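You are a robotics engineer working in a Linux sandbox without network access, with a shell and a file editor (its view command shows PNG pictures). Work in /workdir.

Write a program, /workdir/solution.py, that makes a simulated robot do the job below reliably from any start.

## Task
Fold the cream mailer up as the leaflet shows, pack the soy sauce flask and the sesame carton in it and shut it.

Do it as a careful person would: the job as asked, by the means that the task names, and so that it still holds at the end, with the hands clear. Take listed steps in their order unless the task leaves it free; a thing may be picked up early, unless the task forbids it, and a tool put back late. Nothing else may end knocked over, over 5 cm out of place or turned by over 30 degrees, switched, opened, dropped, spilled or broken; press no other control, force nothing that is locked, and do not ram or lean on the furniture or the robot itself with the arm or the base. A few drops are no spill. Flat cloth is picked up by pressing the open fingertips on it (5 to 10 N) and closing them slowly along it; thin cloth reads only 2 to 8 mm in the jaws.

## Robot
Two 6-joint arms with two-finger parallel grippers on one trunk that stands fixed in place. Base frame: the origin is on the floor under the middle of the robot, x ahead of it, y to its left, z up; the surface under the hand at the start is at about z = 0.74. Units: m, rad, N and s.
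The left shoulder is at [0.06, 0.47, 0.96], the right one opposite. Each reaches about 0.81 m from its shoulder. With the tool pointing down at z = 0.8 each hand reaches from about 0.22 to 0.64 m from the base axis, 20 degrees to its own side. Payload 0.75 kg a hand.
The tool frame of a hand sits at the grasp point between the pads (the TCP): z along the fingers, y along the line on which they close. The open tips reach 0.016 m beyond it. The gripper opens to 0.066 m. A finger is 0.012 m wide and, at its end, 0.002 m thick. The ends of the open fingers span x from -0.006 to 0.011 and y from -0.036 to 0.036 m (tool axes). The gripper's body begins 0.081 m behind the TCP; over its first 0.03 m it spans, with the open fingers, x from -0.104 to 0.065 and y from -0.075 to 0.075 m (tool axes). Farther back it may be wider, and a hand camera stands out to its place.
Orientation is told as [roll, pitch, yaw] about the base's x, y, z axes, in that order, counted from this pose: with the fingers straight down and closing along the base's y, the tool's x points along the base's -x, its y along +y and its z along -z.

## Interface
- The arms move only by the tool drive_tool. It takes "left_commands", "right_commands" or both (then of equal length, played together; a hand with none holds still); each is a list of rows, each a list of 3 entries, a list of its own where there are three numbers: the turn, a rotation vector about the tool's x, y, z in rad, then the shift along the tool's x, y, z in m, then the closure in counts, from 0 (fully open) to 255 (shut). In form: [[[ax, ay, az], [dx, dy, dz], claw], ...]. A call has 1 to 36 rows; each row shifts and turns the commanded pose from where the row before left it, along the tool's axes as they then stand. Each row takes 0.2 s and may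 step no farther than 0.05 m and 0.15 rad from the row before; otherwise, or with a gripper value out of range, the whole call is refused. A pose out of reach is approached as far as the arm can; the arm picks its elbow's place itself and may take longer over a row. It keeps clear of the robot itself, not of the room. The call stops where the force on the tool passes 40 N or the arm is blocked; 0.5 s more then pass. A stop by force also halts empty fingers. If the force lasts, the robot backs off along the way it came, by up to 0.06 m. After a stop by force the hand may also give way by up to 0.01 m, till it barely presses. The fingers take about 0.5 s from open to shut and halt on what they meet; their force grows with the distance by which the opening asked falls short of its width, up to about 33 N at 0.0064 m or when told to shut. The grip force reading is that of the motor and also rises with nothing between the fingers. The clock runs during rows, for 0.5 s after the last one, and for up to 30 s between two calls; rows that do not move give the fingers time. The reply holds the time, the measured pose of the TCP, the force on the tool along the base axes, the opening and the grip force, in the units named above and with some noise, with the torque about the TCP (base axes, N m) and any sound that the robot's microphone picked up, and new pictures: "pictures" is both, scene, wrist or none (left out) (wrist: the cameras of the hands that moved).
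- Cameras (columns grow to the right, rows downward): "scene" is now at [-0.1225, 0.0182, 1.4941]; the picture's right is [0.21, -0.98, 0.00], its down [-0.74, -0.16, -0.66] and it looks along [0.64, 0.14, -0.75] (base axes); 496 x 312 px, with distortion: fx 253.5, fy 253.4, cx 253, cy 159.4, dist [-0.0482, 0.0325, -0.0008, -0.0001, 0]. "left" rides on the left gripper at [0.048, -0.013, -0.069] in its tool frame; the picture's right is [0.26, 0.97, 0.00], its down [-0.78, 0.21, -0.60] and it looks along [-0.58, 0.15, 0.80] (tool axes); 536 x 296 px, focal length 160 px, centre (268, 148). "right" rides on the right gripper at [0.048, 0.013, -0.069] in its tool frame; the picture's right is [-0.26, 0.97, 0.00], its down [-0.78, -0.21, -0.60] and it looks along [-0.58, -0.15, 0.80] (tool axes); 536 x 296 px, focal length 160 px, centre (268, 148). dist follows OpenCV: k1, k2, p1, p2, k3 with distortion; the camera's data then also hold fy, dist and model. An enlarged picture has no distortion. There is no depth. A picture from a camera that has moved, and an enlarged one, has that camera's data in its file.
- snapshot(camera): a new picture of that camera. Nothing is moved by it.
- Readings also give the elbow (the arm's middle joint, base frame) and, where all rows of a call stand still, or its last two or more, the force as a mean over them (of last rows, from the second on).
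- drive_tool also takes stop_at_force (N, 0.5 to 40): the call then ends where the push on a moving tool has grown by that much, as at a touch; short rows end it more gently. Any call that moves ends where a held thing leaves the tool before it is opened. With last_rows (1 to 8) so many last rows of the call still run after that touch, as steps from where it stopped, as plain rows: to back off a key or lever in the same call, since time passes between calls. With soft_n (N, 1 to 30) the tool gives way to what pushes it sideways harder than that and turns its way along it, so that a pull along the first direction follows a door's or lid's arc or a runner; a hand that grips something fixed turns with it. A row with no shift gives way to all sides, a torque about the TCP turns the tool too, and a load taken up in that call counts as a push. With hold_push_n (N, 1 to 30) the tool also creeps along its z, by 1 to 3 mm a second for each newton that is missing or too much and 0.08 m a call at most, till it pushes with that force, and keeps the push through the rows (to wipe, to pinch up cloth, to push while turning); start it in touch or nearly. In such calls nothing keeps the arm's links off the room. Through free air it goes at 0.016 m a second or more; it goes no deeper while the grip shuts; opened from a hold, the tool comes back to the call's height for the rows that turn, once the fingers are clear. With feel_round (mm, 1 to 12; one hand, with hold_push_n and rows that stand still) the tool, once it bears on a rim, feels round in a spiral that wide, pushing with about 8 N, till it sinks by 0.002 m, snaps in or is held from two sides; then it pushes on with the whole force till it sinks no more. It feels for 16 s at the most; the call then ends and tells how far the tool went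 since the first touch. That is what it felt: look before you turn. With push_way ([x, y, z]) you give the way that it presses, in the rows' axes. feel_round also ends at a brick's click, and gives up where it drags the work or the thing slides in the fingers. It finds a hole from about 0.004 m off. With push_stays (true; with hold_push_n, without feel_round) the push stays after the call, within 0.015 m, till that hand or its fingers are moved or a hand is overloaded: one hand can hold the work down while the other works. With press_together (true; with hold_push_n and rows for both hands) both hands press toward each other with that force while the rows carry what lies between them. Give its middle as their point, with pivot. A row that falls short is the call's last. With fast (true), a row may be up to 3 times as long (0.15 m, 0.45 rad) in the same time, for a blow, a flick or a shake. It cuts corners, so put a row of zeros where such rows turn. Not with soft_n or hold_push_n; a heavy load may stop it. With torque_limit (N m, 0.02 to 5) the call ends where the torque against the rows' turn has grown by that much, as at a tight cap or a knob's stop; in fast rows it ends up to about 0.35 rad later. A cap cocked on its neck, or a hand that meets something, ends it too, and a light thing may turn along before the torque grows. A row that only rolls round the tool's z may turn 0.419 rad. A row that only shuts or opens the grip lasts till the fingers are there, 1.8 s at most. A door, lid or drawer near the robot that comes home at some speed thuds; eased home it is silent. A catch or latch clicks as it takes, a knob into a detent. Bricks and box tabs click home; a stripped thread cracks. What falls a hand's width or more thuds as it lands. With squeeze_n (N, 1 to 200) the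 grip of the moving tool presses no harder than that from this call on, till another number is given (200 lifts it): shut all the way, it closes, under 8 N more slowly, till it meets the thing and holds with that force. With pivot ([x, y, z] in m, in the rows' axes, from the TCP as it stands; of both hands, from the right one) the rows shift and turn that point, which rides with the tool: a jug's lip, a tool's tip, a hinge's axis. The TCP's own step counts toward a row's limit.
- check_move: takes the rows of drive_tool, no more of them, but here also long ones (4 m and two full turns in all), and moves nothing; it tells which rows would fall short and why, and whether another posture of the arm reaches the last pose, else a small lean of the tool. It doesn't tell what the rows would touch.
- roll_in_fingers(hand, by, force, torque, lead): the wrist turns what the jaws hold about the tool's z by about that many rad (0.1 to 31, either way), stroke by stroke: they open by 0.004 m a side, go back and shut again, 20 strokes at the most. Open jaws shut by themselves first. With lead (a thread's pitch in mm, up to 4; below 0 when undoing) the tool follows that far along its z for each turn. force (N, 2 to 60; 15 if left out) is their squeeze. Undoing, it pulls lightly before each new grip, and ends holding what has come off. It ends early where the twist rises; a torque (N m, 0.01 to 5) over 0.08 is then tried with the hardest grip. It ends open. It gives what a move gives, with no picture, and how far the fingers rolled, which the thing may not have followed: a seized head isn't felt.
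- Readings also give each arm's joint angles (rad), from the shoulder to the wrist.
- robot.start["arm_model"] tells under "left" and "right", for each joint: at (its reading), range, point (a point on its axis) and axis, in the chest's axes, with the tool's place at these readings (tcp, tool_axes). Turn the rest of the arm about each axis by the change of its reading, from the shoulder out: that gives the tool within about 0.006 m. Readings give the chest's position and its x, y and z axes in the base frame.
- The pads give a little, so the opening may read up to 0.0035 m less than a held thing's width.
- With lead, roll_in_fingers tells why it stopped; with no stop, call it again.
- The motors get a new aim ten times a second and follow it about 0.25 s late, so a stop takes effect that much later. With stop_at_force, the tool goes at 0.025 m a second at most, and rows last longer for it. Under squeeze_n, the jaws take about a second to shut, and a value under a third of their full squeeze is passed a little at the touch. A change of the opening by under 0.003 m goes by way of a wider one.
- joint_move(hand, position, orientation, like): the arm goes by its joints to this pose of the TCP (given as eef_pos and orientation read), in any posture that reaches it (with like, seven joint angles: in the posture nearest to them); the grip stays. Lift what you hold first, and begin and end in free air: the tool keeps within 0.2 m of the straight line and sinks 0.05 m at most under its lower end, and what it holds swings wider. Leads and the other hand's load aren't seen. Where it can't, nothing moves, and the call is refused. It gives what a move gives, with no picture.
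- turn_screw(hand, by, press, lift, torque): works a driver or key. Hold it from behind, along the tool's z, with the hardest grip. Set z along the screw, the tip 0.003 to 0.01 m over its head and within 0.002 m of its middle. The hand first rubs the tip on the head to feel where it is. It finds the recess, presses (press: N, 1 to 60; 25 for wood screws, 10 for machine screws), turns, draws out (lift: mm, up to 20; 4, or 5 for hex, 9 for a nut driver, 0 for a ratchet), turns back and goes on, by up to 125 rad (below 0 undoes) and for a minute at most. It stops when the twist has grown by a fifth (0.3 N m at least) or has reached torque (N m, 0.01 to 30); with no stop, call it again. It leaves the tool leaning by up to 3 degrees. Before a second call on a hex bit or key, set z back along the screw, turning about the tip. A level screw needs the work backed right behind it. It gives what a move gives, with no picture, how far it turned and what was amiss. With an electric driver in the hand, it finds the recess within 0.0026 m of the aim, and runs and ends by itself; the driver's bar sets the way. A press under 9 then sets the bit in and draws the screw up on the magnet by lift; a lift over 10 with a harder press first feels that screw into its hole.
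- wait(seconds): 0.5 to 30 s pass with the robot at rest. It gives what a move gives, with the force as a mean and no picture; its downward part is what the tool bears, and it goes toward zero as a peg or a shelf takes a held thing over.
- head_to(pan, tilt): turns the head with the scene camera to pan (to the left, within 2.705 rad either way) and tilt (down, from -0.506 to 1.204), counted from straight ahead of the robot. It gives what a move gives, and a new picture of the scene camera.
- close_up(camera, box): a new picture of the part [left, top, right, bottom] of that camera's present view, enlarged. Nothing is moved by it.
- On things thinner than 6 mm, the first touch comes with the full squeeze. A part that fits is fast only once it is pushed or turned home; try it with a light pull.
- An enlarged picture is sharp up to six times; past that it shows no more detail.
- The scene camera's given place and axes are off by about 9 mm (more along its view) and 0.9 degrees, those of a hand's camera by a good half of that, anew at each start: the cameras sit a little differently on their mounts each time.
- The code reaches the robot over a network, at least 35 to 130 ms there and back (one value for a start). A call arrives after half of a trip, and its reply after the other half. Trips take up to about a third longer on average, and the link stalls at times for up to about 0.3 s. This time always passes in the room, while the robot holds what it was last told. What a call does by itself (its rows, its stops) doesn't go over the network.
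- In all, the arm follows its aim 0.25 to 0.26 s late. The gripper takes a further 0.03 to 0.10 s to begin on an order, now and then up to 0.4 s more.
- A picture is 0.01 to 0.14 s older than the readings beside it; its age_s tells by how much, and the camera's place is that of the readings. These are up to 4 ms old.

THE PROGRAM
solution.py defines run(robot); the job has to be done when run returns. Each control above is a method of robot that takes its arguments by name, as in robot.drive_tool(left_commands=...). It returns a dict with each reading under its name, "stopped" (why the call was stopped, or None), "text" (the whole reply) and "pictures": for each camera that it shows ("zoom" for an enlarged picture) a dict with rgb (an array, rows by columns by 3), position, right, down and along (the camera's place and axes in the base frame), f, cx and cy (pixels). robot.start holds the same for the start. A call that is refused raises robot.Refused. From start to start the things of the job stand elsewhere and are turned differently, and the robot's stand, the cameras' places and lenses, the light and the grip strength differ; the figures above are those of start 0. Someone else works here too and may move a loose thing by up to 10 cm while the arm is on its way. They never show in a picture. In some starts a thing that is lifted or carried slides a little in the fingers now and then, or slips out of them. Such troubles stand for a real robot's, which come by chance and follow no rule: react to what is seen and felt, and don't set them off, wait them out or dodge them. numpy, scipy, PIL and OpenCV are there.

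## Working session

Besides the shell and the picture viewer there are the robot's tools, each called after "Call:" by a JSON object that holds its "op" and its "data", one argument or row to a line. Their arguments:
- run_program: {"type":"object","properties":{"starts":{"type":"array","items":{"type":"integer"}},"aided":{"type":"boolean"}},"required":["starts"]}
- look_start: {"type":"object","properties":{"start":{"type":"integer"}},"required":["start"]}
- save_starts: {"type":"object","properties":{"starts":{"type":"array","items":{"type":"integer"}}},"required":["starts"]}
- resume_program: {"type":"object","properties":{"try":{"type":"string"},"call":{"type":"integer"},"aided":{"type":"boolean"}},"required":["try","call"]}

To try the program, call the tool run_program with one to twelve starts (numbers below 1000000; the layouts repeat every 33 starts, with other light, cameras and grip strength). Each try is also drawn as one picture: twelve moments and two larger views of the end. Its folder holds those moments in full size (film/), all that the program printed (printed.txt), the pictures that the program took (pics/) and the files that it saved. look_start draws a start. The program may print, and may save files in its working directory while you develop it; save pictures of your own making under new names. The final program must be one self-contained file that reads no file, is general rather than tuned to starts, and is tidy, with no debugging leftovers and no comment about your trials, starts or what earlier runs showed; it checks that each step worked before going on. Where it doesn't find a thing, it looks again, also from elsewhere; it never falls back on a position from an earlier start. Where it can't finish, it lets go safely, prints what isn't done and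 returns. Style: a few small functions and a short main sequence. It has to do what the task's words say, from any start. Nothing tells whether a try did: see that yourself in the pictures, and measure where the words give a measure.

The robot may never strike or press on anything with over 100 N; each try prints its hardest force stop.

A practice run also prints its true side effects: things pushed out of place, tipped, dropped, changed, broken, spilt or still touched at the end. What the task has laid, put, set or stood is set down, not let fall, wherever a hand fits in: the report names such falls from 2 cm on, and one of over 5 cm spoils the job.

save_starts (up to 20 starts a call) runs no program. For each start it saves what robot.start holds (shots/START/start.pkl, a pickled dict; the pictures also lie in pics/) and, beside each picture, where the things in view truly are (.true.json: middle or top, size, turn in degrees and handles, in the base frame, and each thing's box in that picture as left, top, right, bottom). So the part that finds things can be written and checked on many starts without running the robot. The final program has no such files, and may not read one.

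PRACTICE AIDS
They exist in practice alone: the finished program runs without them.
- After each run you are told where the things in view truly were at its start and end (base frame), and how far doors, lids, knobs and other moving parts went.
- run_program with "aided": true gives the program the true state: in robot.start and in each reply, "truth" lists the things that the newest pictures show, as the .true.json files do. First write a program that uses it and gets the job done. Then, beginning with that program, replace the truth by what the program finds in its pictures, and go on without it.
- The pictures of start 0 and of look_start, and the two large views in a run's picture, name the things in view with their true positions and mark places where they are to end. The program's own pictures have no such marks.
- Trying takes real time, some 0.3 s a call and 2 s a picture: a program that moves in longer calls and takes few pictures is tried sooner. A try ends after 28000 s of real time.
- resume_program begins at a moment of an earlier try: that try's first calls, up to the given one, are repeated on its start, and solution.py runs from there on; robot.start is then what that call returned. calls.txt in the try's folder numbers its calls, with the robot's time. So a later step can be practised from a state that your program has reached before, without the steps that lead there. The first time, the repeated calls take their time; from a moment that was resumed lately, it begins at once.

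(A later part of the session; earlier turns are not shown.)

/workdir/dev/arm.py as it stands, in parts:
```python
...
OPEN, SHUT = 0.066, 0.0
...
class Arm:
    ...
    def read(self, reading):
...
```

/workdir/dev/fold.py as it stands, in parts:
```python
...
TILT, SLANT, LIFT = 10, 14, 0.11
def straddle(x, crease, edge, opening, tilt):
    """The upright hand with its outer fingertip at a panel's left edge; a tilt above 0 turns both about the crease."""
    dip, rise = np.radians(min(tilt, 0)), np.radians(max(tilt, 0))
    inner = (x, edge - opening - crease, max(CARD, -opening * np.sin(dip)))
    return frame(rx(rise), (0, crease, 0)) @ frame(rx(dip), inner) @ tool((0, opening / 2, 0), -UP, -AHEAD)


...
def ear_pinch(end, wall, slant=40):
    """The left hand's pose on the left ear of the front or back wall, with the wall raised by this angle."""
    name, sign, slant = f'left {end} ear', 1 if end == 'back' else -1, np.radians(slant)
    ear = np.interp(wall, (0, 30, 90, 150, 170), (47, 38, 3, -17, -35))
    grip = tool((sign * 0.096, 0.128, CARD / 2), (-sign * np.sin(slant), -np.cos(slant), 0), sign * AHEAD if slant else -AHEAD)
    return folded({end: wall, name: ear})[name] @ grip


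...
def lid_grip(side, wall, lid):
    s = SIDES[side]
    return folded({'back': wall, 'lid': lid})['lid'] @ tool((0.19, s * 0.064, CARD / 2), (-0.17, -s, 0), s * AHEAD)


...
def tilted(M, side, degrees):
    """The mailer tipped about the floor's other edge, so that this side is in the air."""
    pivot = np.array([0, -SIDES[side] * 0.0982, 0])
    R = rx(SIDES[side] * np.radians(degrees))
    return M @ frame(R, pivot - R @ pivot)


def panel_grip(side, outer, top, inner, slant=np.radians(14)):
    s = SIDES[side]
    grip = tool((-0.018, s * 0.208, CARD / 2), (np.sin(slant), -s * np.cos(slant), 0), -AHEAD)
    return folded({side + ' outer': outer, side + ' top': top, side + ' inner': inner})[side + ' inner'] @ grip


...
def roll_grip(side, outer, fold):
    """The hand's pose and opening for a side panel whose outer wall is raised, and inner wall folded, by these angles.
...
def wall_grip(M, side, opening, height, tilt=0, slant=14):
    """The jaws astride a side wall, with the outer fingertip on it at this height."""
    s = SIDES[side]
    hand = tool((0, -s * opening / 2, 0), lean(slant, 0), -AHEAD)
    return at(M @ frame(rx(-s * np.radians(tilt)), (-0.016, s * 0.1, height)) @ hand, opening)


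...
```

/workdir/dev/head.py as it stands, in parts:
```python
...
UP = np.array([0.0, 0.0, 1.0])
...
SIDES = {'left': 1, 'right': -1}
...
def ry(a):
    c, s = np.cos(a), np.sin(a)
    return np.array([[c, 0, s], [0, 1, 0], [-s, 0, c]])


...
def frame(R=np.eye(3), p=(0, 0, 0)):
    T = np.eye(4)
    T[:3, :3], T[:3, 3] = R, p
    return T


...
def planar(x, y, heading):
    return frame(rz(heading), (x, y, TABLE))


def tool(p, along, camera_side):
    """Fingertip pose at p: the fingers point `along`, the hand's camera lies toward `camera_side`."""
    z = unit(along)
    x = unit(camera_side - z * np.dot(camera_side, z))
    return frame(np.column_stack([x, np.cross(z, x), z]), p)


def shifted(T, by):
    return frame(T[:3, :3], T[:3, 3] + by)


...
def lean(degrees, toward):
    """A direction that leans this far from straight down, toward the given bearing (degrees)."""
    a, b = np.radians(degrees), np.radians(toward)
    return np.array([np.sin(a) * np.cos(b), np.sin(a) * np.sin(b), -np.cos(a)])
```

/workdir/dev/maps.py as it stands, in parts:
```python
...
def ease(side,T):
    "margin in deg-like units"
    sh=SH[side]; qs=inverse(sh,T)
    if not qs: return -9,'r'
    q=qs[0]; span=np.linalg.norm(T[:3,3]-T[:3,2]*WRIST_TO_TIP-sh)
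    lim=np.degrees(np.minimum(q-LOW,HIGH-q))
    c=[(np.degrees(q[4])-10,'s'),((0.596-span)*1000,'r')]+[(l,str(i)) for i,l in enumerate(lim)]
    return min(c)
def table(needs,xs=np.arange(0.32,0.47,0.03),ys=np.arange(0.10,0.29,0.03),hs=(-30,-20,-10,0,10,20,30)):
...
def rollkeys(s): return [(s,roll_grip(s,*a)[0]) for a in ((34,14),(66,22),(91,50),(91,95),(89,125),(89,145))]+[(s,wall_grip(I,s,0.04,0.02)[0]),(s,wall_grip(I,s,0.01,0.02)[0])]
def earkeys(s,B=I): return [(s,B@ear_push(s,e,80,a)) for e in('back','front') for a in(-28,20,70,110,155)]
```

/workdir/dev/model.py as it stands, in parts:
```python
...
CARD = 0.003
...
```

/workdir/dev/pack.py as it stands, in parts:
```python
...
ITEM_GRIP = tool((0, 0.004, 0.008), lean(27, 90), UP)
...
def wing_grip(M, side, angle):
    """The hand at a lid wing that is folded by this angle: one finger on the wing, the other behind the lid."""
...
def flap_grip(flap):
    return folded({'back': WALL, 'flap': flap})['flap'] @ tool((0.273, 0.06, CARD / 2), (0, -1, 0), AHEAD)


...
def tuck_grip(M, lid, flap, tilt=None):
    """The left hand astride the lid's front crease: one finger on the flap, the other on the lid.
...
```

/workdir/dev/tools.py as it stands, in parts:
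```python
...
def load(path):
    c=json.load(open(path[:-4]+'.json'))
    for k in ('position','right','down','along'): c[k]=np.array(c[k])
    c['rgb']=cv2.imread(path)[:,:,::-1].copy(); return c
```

```bash
cd /workdir && cat > /tmp/m.py <<'EOF'
exec(open('/workdir/dev/maps.py').read())
exec(open('/workdir/dev/pack.py').read())
LAY=pickle.load(open('/workdir/dev/layouts.pkl','rb'))
def worst(M,needs): 
    e=min((*ease(s,M@T),s[0].upper()) for s,T in needs); return '%3d%s%s'%(e[0],e[2],e[1])
def bite(x): return [('left',straddle(x,0.095,0.1494,0.05,t)) for t in (0,54)]+[('left',shifted(straddle(x,0.095,0.1524,OPEN,0),0.07*UP))]
def pinch(end,walls,slant=40): return [('left',ear_pinch(end,w,slant)) for w in walls]
def reachin(end,slant=40): return [('left',shifted(ear_pinch(end,0,slant),(0,0.045,z))) for z in (0,0.05)]
for n,l in LAY.items():
    m=l['cream mailer']; M=planar(*m['centre'][:2],np.radians(m['yaw']+90))
    print(n,m['centre'][:2],m['yaw']+90,'bite',worst(M,bite(0.09)),'slants',[worst(M,reachin('back',s)+pinch('back',(0,30,60),s)) for s in (40,30,20,10,1)])
kw=dict(xs=np.arange(0.34,0.50,0.03),ys=np.arange(0.12,0.31,0.03),hs=(-35,-25,-15,-5,5))
print('B'); table(pinch('back',(90,130,165))+bite(-0.09)+reachin('front')+pinch('front',(0,30,60)),**kw)
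print('L left'); table(pinch('front',(90,130,165))+earkeys('left')+rollkeys('left')+[('left',panel_grip('left',*a)) for a in ((10,0,20),(50,4,16),(90,8,12))],**kw)
print('L right'); table([('right',B@lid_grip('right',w,-12)) for w in (76,104) for B in (I,tilted(I,'left',10))]+[('right',tool((0, -0.19, CARD), lean(22, 90), (0, -1, 0)))],**kw)
kw=dict(xs=np.arange(0.30,0.45,0.025),ys=np.arange(0.02,0.2,0.025),hs=(-15,-5,5,15,25))
up=frame(p=(0,0,LIFT))
print('R'); table(earkeys('right',up)+rollkeys('right')+[('right',up@roll_grip('right',-5,0)[0]),('left',up@wall_grip(I,'left',0.01,0.02)[0])],**kw)
T=frame(ry(np.radians(-6)), (0.003, 0, 0.014)) @ ITEM_GRIP
print('put'); table([('right',T),('right',shifted(T,(-0.018,0,0.08)))],**kw)
print('close'); table([('left',lid_grip('left',88,0)),('left',flap_grip(0)),('left',flap_grip(130))]+[(s,wing_grip(I,s,a)[0]) for s in SIDES for a in(-35,90,175)]+[('left',tuck_grip(I,*a)[0]) for a in((-4,45),(35,56),(51,112),(68,108),(92,90,-5))]+[('right',tool((-0.033, -0.092, 0.071), lean(62, 90), UP))],**kw)
EOF
python3 /tmp/m.py
```

```text
0 [0.381, 0.134] 27.0 bite   4L1 slants [' 12L5', ' 15L5', ' 20L5', ' 26L1', ' 16L3']
1 [0.362, 0.128] -1.0 bite   2L1 slants ['  4L1', '  9L5', ' 14L5', ' 19L5', ' 20L1']
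2 [0.372, 0.175] 28.0 bite  11L1 slants [' 16L5', ' 19L5', ' 23L5', ' 25L2', ' 16L1']
3 [0.301, 0.162] -11.0 bite  14L1 slants ['  9L1', ' 16L1', ' 21L5', ' 25L1', ' 20L1']
4 [0.374, 0.215] 18.0 bite  13L1 slants [' 15L5', ' 18L5', ' 22L5', ' 27L1', ' 20L1']
5 [0.373, 0.225] 15.0 bite  14L1 slants [' 15L5', ' 18L5', ' 22L5', ' 27L1', ' 20L1']
6 [0.353, 0.266] 25.0 bite  20L1 slants [' 21L5', ' 24L5', ' 28L5', ' 26L1', ' 18L1']
7 [0.321, 0.211] -17.0 bite  18L1 slants ['  0L1', '  8L1', ' 15L1', ' 21L1', ' 17L1']
8 [0.331, 0.117] 5.0 bite   6L1 slants ['  9L5', ' 13L5', ' 17L5', ' 23L5', ' 20L1']
9 [0.471, 0.287] 26.0 bite   4L1 slants ['  7L5', ' 11L5', ' 15L5', ' 20L5', ' 20L1']
10 [0.368, 0.177] 10.0 bite   9L1 slants [' 11L5', ' 15L5', ' 19L5', ' 24L5', ' 21L1']
11 [0.345, 0.142] 21.0 bite  10L1 slants [' 15L5', ' 18L5', ' 22L5', ' 26L1', ' 17L1']
12 [0.297, 0.103] 15.0 bite   9L1 slants [' 15L5', ' 18L5', ' 23L5', ' 25L2', ' 16L1']
13 [0.347, 0.24] -25.0 bite  18L1 slants [' -9Lr', ' -7L1', '  4L1', ' 12L1', ' 12L1']
14 [0.274, 0.127] -20.0 bite  12L1 slants ['  4L1', ' 12L1', ' 19L1', ' 23L1', ' 19L1']
15 [0.319, 0.122] 28.0 bite  12L1 slants [' 19L5', ' 21L2', ' 18L2', ' 17L3', '  1L3']
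16 [0.359, 0.13] 19.0 bite   6L1 slants [' 12L5', ' 15L5', ' 19L5', ' 25L5', ' 19L1']
17 [0.361, 0.155] 27.0 bite  10L1 slants [' 15L5', ' 19L5', ' 23L5', ' 24L2', ' 15L1']
18 [0.337, 0.267] -12.0 bite  21L1 slants ['  1L1', '  9L1', ' 16L1', ' 21L1', ' 17L1']
19 [0.28, 0.176] -13.0 bite  18L1 slants [' 11L1', ' 18L1', ' 24L5', ' 25L1', ' 20L1']
B
                    h=-35                |               h=-25                |               h=-15                |                h=-5                |                h=5                
      0.12 0.15 0.18 0.21 0.24 0.27 0.30 | 0.12 0.15 0.18 0.21 0.24 0.27 0.30 | 0.12 0.15 0.18 0.21 0.24 0.27 0.30 | 0.12 0.15 0.18 0.21 0.24 0.27 0.30 | 0.12 0.15 0.18 0.21 0.24 0.27 0.30
0.49    lr   lr   lr   lr   lr   lr   lr |   lr   lr   l1   l1   l1   l1   lr |  7L1  8L1  8L1  8L1  8L1  7L1  6L1 | 10L1 14L1 17L1 17L1 17L1 16L1 15L1 |   l3   l3  1L3  8L3 17L3 19L2 21L2
0.46    lr   lr   lr   lr   lr   lr   lr |  2L1  3L1  4L1  4L1  4L1  4L1  3L1 | 13L1 14L1 14L1 14L1 14L1 13L1 12L1 |  7L3 15L3 20L1 21L1 21L1 20L1 19L1 |   l3   l3   l3  5L3 12L2 14L2 16L2
0.43    l1   l1  0L1  1L1  1L1  1L1  1L1 |  9L1 10L1 11L1 11L1 11L1 11L1 10L1 | 18L1 18L1 19L1 19L1 19L1 18L1 17L1 |  2L3 10L3 15L2 16L2 18L2 18Ls 17Ls |   l3   l3   l3  0L3  6L2  8L2 11L2
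0.40   5L1  7L1  8L1  9L1  9L1  9L1  9L1 | 15L1 16L1 16L1 16L1 16L1 16L1 16L1 | 20L2 20L2 20L2 19Ls 18Ls 17Ls 16Ls |   l3  5L3  9L2 10L2 12L2 14L2 14Ls |  5L3   l3   l3   l3  1L2  3L2  7L2
0.37  12L1 13L1 14L1 14L1 15L1 15L1 14L1 | 19L1 20L1 20Ls 18Ls 17Ls 16Ls 16Ls | 14L2 14L2 15L2 15L2 15Ls 14Ls 13Ls |   l3   l3  4L2  5L2  7L2  9L2 11Ls |  5L2  1L2   l3   l2   l2   l2  3L2
0.34  17L1 18L1 19L1 18Ls 17Ls 16Ls 15Ls | 20L2 18Ls 16Ls 15Ls 14Ls 13Ls 13Ls |  9L2  8L2  9L2 10L2 11Ls 10Ls 10Ls |   l3   l3   l2  0L2  3L2  5L2  7Ls |  3L3   l2   l2   l2   l2   l5   l5
L left
                    h=-35                |               h=-25                |               h=-15                |                h=-5                |                h=5                
      0.12 0.15 0.18 0.21 0.24 0.27 0.30 | 0.12 0.15 0.18 0.21 0.24 0.27 0.30 | 0.12 0.15 0.18 0.21 0.24 0.27 0.30 | 0.12 0.15 0.18 0.21 0.24 0.27 0.30 | 0.12 0.15 0.18 0.21 0.24 0.27 0.30
0.49    l1   l1   l1   lr   lr   lr   lr |   lr   lr   lr   lr   lr   lr   lr |   lr   lr   lr   lr   lr   lr   lr |  2L1  2L1  2L1  2L1  1L1  0L1   l1 |  8Ls 10Ls 10Ls 10Ls 11Ls 10L1  9L1
0.46    lr   lr   lr   lr   lr   lr   l1 |   lr   lr   l1   lr   lr   lr   lr |   l1   l1   l1   l1   l1   l1   l1 |  8L1  8L1  8L1  8L1  7L1  6L1  5L1 |  5Ls  7Ls  6Ls  7Ls  8Ls  9Ls 11Ls
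0.43    lr   lr   lr   lr   l1   lr   lr |   lr   lr   l1   l1   l1   l1   lr |  3L1  4L1  4L1  4L1  4L1  3L1  2L1 |  9Ls  9Ls 10Ls 11Ls 11Ls  9Ls  8Ls |  3Ls  3Ls  3Ls  4Ls  5Ls  7Ls  8Ls
0.40    lr   lr   lr   lr   lr   lr   lr |   l1   l1  0L1  1L1  1L1  0L1  0L1 |  9L1 10L1 10L1 10L1  9Ls  7Ls  6Ls |  6Ls  6Ls  7Ls  8Ls  8Ls  7Ls  5Ls |  1Ls  0Ls  0Ls  1Ls  3Ls  5Ls  5Ls
0.37    l1   l1   l1   l1   l1   l1   l1 |  5L1  6L1  7L1  7L1  7Ls  6Ls  5Ls |  9Ls 10Ls 10Ls  8Ls  6Ls  4Ls  3Ls |  3Ls  3Ls  4Ls  5Ls  6Ls  4Ls  2Ls |   ls   ls   ls   ls  0Ls  3Ls  3Ls
0.34   1L1  3L1  4L1  5L1  5L1  5Ls  5L1 | 10L1 10Ls  8Ls  6Ls  4Ls  3Ls  2Ls |  6Ls  7Ls  8Ls  5Ls  3Ls  1Ls  0Ls |  0Ls  0Ls  1Ls  3Ls  4Ls  2Ls  0Ls |   ls   ls   ls   ls   ls  1Ls  1Ls
L right
                    h=-35                |               h=-25                |               h=-15                |                h=-5                |                h=5                
      0.12 0.15 0.18 0.21 0.24 0.27 0.30 | 0.12 0.15 0.18 0.21 0.24 0.27 0.30 | 0.12 0.15 0.18 0.21 0.24 0.27 0.30 | 0.12 0.15 0.18 0.21 0.24 0.27 0.30 | 0.12 0.15 0.18 0.21 0.24 0.27 0.30
0.49    r5   r5   r5   r3   r3   r3   rr |  6R5  6R5  6R1  2R1   r1   rr   rr |  4R1  0R1   r1   r1   rr   rr   rr |   r1   rr   rr   rr   rr   rr   rr |   rr   r1   rr   rr   rr   rr   rr
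0.46    r5   r5   r3   r3   r3  2R3   r1 |  3R5  3R5  3R5  2R5  2R1   r1   r1 |  8R1  6R1  2R1   r1   rr   rr   rr |   r1   r1   rr   rr   rr   rr   rr |   rr   rr   rr   rr   rr   rr   rr
0.43    r3   r3   r5   r5  0R3   r3   r3 |  0R5   r5   r5   r5   r5   r5   r1 | 11R5 10R1  7R1  3R1   r1   rr   rr |  4R1  0R1   r1   r1   rr   rr   rr |   rr   rr   rr   rr   rr   rr   rr
0.40    r5   r5   r5   r3   r3   r3   r3 |   r5   r5   r5   r5   r5   r5   r5 |  7R5  8R5  9R5  7R1  3R1   r1   rr |  8R1  5R1  2R1   r1   r1   rr   rr |   r1   r1   rr   rr   rr   rr   rr
0.37    r5   r5   r3   r3   r3   r3   r3 |   r5   r5   r5   r5   r5   r3   r3 |  4R5  4R5  5R5  6R5  6R5  2R1   r1 | 12R1  9R1  6R1  2R1   r1   r1   rr |  3R1   r1   r1   rr   rr   rr   rr
0.34    r3   r3   r3   r3   r3   r3  1R3 |   r5   r5   r5   r3   r3   r3   r3 |  1R5  1R5  2R5  2R5  2R5  3R5  1R1 | 11R5 12R5 10R1  6R1  2R1   r1   r1 |  7R1  4R1  0R1   r1   rr   rr   rr
R
                       h=-15                  |                   h=-5                  |                   h=5                   |                   h=15                  |                   h=25                 
      0.02 0.04 0.07 0.10 0.12 0.14 0.17 0.19 | 0.02 0.04 0.07 0.10 0.12 0.14 0.17 0.19 | 0.02 0.04 0.07 0.10 0.12 0.14 0.17 0.19 | 0.02 0.04 0.07 0.10 0.12 0.14 0.17 0.19 | 0.02 0.04 0.07 0.10 0.12 0.14 0.17 0.19
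0.45    rs   rs   rs   rs   rr   rr   rr   rr |  4Rs  2Rs  1Rs  0Rs   rr   rr   rr   rr | 12Rs 12Rs 11Rs  6R1   rr   rr   rr   rr |   rr   rr   rr   rr   rr   rr   rr   rr |   rr   rr   rr   rr   rr   rr   rr   rr
0.43    rs   r3   rs   rs   r3   rr   rr   rr |  3Rs  0Rs   rs   rs   rs   rr   rr   rr |  9Rs 10Rs  9Rs  8Rs  3R1   rr   rr   rr |  8R1  4Rr   rr   rr   rr   rr   rr   rr |   rr   rr   rr   rr   rr   rr   rr   rr
0.40    r3   rs   rs   r3   r3   rr   rr   rr |  0Rs   rs   rs   rs   rs   rr   rr   rr |  6Rs  7Rs  7Rs  6Rs  6Rs   rr   rr   rr | 14R1 12R1  8R1  4Rr   rr   rr   rr   rr |   rr   rr   rr   rr   rr   rr   rr   rr
0.38    r3   r3   r3   r3   r3   rs   rr   rr |   rs   rs   rs   rs   rs   rs   rr   rr |  3Rs  5Rs  5Rs  4Rs  3Rs  3Rs   rr   rr | 12Rs 12Rs 13Rs 11R1  7R1   rr   rr   rr |  4Rr   rr   rr   rr   rr   rr   rr   rr
0.35    r3   r3   r3   r3   r3   r3   rr   rr |   rs   rs   rs   rs   rs   rs   rr   rr |  1Rs  2Rs  4Rs  2Rs  1Rs  1Rs   rr   rr |  9Rs  9Rs 10Rs 12Rs 12Rs  8R1   rr   rr | 12R1  8R1  3Rr   rr   rr   rr   rr   rr
0.33    r3   r3   r3   r3   r3   rs   rr   rr |   rs   rs   rs   r3   rs   rs   rs   rr |   rs   rs  1Rs  1Rs   rs   rs   rs   rr |  6Rs  7Rs  8Rs  9Rs  9Rs  9Rs  4R1   rr | 15Rs 14R1 11R1  7R1   rr   rr   rr   rr
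0.30    r3   r3   r3   r3   r5   r3   r3   rr |   r3   r3   rs   rs   rs   r3   r3   rr |   rs   rs   rs   rs   rs   rs   rs   rr |  4Rs  4Rs  5Rs  7Rs  7Rs  6Rs  6Rs   rr | 12Rs 13Rs 13Rs 13R1  9R1  1Rr   rr   rr
put
                       h=-15                  |                   h=-5                  |                   h=5                   |                   h=15                  |                   h=25                 
      0.02 0.04 0.07 0.10 0.12 0.14 0.17 0.19 | 0.02 0.04 0.07 0.10 0.12 0.14 0.17 0.19 | 0.02 0.04 0.07 0.10 0.12 0.14 0.17 0.19 | 0.02 0.04 0.07 0.10 0.12 0.14 0.17 0.19 | 0.02 0.04 0.07 0.10 0.12 0.14 0.17 0.19
0.45  16R1 12R1  7R1  0R1   rr   rr   rr   rr | 15R1 11R1  6R1   r1   rr   rr   rr   rr | 13R1  9R1  3R1   rr   rr   rr   rr   rr | 10R1  6R1   r1   rr   rr   rr   rr   rr |  7R1  1R1   rr   rr   rr   rr   rr   rr
0.43  19R1 15R1 11R1  6R1   rr   rr   rr   rr | 18R1 14R1 10R1  4R1   rr   rr   rr   rr | 17R1 13R1  8R1  2R1   rr   rr   rr   rr | 14R1 10R1  5R1   rr   rr   rr   rr   rr | 11R1  7R1  0R1   rr   rr   rr   rr   rr
0.40  16R5 14R5 11R5  9R5  3R1   rr   rr   rr | 21Rs 17R1 13R1  8R1  2R1   rr   rr   rr | 20R1 16R1 12R1  7R1   r1   rr   rr   rr | 18R1 14R1  9R1  4R1   rr   rr   rr   rr | 15R1 11R1  6R1   r1   rr   rr   rr   rr
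0.38  13R5 10R5  8R5  6R5  5R5   r1   rr   rr | 18Rs 20R1 16R1 12R1  6R1   r1   rr   rr | 22R1 19R1 15R1 10R1  4R1   rr   rr   rr | 21R1 17R1 13R1  8R1  1R1   rr   rr   rr | 18R1 15R1 10R1  5R1   rr   rr   rr   rr
0.35   9R5  7R5  5R5  3R5  2R5  1R5   rr   rr | 15Rs 18Rs 19R1 15R1  9R1  3R1   rr   rr | 19Rs 21R1 18R1 13R1  8R1  1R1   rr   rr | 23R1 20R1 16R1 11R1  6R1   rr   rr   rr | 21R1 18R1 14R1  9R1  2R1   rr   rr   rr
0.33   5R5  3R5  1R5   r5   r5   r5   rr   rr | 12Rs 15Rs 19Rs 16R5 12R1  6R1   r1   rr | 17Rs 19Rs 20R1 16R1 11R1  5R1   rr   rr | 22Rs 22R1 18R1 14R1  9R1  3R1   rr   rr | 24R1 20R1 16R1 12R1  6R1   r1   rr   rr
0.30   0R5   r5   r5   r5   r5   r5   r5   rr | 10Rs 13Rs 15R5 13R5 11R5  9R1  2R1   rr | 14Rs 16Rs 19Rs 18R1 14R1  8R1  1R1   rr | 19Rs 22Rs 21R1 17R1 12R1  6R1   r1   rr | 26Rs 22R1 19R1 15R1 10R1  3R1   rr   rr
close
                       h=-15                  |                   h=-5                  |                   h=5                   |                   h=15                  |                   h=25                 
      0.02 0.04 0.07 0.10 0.12 0.14 0.17 0.19 | 0.02 0.04 0.07 0.10 0.12 0.14 0.17 0.19 | 0.02 0.04 0.07 0.10 0.12 0.14 0.17 0.19 | 0.02 0.04 0.07 0.10 0.12 0.14 0.17 0.19 | 0.02 0.04 0.07 0.10 0.12 0.14 0.17 0.19
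0.45    lr   lr   lr   lr   lr   lr   lr   lr |   lr   lr   lr   lr   lr   lr   lr   lr |   lr   lr   lr   lr   lr   lr   lr   rr |   lr   rr   rr   rr   rr   rr   rr   rr |   rr   rr   rr   rr   rr   rr   rr   rr
0.43    lr   lr   lr   lr   lr   lr   lr   lr |   lr   lr   lr   lr   lr   lr   lr   lr |   lr   lr   lr   lr  0L1  3L1   rr   rr |  3L1  4R1  0R1   rr   rr   rr   rr   rr |   rr   rr   rr   rr   rr   rr   rr   rr
0.40    lr   lr   lr   lr   lr   lr   lr   lr |   lr   lr   lr   lr   lr   lr  1L1  3L1 |   lr   lr  3L1  6L1  8L1  9R1  5R1   rr | 10L1 11R1  8R1  4R1   r1   rr   rr   rr |   rr   rr   rr   rr   rr   rr   rr   rr
0.38    lr   lr   lr   lr   lr   lr   lr   l4 |   lr   lr   lr  0L1  4L1  6L1  9L4  7L4 |  3L1  7L1 10L1 12L1 14L1 14R1 10R1  4R1 | 15L1 16R1 13R1 11R1  7R1  2R1   rr   rr |  4R1  0R1   rr   rr   rr   rr   rr   rr
0.35    lr   lr   lr   lr   l1  3L1  2L4  1L4 |   lr  0L1  4L1  8L1 10L1 12L1 11L4 10L4 | 10L1 12L1 15L1 17L1 19L1 17R1 14R1  9R1 | 19L1 20R1 18R1 15R1 12R1  8R1  2R1   rr | 11R1  8R1  4R1   r1   rr   rr   rr   rr
0.33    lr   lr   lr  3L1  7L1  7L4  6L4  5L4 |  3L1  7L1 11L1 13L1 15L1 15L4 14L4 13L4 | 15L1 17L1 19L1 21L1 23L1 21R1 17R1 13R1 | 23L1 24R1 22R1 19R1 16R1 13R1  8R1  2R1 | 12L3 13R1 10R1  6R1  2R1   rr   rr   rr
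0.30    lr  1L1  6L1  5R3  3R3  2R3  0R3   r3 | 10L1 13L1 15L1 18L1 19L4 18L4 17L4 15L4 | 19L1 21L1 23L1 25L1 26L1 23R1 20R1 17R1 | 26L1 27R1 25R1 23R1 20R1 16R1 12R1  7R1 |  8L3 12L3 15R1 12R1  8R1  4R1   rr   rr
```

```bash
cd /workdir; ls; ls dev; wc -l dev/*.py; cat build.sh p.sh v.py
```

```text
build.sh
dev
mont.py
p.sh
pics
runs
shots
solution.py
start0
v.py
an2.py
arm.py
base.py
blob.py
calib.py
dbg.py
dry.py
e1.py
e10.py
e11.py
e12.py
e13.py
e14.py
e15.py
e16.py
e17.py
e18.py
e19.py
e2.py
e20.py
e21.py
e3.py
e4.py
e5.py
e6.py
e7.py
e8.py
e9.py
fit0.py
fold.py
geo.py
head.py
layouts.pkl
lib.py
maps.py
model.py
pack.py
state.py
state0.py
state_034_100.py
state_040_122.py
state_043_121.py
state_044.py
state_049_196.py
state_053_wings.py
tools.py
vision.py
w1.py
    48 dev/an2.py
   218 dev/arm.py
    37 dev/base.py
     3 dev/blob.py
   103 dev/calib.py
    74 dev/dbg.py
    44 dev/dry.py
    37 dev/e1.py
    21 dev/e10.py
    29 dev/e11.py
    28 dev/e12.py
    23 dev/e13.py
    21 dev/e14.py
    39 dev/e15.py
    11 dev/e16.py
    10 dev/e17.py
    25 dev/e18.py
    22 dev/e19.py
    15 dev/e2.py
    35 dev/e20.py
    12 dev/e21.py
    19 dev/e3.py
     3 dev/e4.py
    20 dev/e5.py
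    21 dev/e6.py
    40 dev/e7.py
    19 dev/e8.py
    28 dev/e9.py
    41 dev/fit0.py
   249 dev/fold.py
    62 dev/geo.py
    90 dev/head.py
     3 dev/lib.py
    25 dev/maps.py
    73 dev/model.py
   126 dev/pack.py
     1 dev/state.py
     1 dev/state0.py
     1 dev/state_034_100.py
     1 dev/state_040_122.py
     1 dev/state_043_121.py
     1 dev/state_044.py
     1 dev/state_049_196.py
     1 dev/state_053_wings.py
     5 dev/tools.py
    90 dev/vision.py
    23 dev/w1.py
  1800 total
#!/bin/bash
cd /workdir/dev; cat head.py model.py vision.py arm.py calib.py "$@" > ../solution.py
#!/bin/bash
r=${1:-$(ls -td runs/* | head -1)}
cut -c1-300 $r/printed.txt | sed -E -e 's/ (Lfe|Rfe|Lbe|Rbe|Louter|Router)=(89|90)//g' | awk '{ if ($0 ~ /^[0-9]+ [a-z0-9]/ && $0 ~ /\|/) printf "\n%s", $0; else printf "  >> %s", $0 }'; echo
"view log pictures of the last (or given) run: v.py [run] [o] idx..."
import sys,os
exec(open('/workdir/dev/geo.py').read())
a=sys.argv[1:]
run=a.pop(0) if a and a[0].startswith('runs') else max(glob.glob('/workdir/runs/*'),key=os.path.getmtime)
ov=bool(a and a[0]=='o' and a.pop(0))
LOG=pickle.load(open(run+'/log.pkl','rb'))
ims=[]
for i in (map(int,a) if a else range(len(LOG))):
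    e=LOG[i]; cam=Camera.__new__(Camera); cam.__dict__.update(e['cam']); img=cam.rgb[...,::-1].copy()
    if ov:
        for h in e['hands']: overlay(img,cam,*h)
    cv2.putText(img,f"{i} {e['label']}",(3,14),0,0.5,(0,0,255),1); ims.append(img)
sheet(ims,3 if len(ims)>4 else 2)
```

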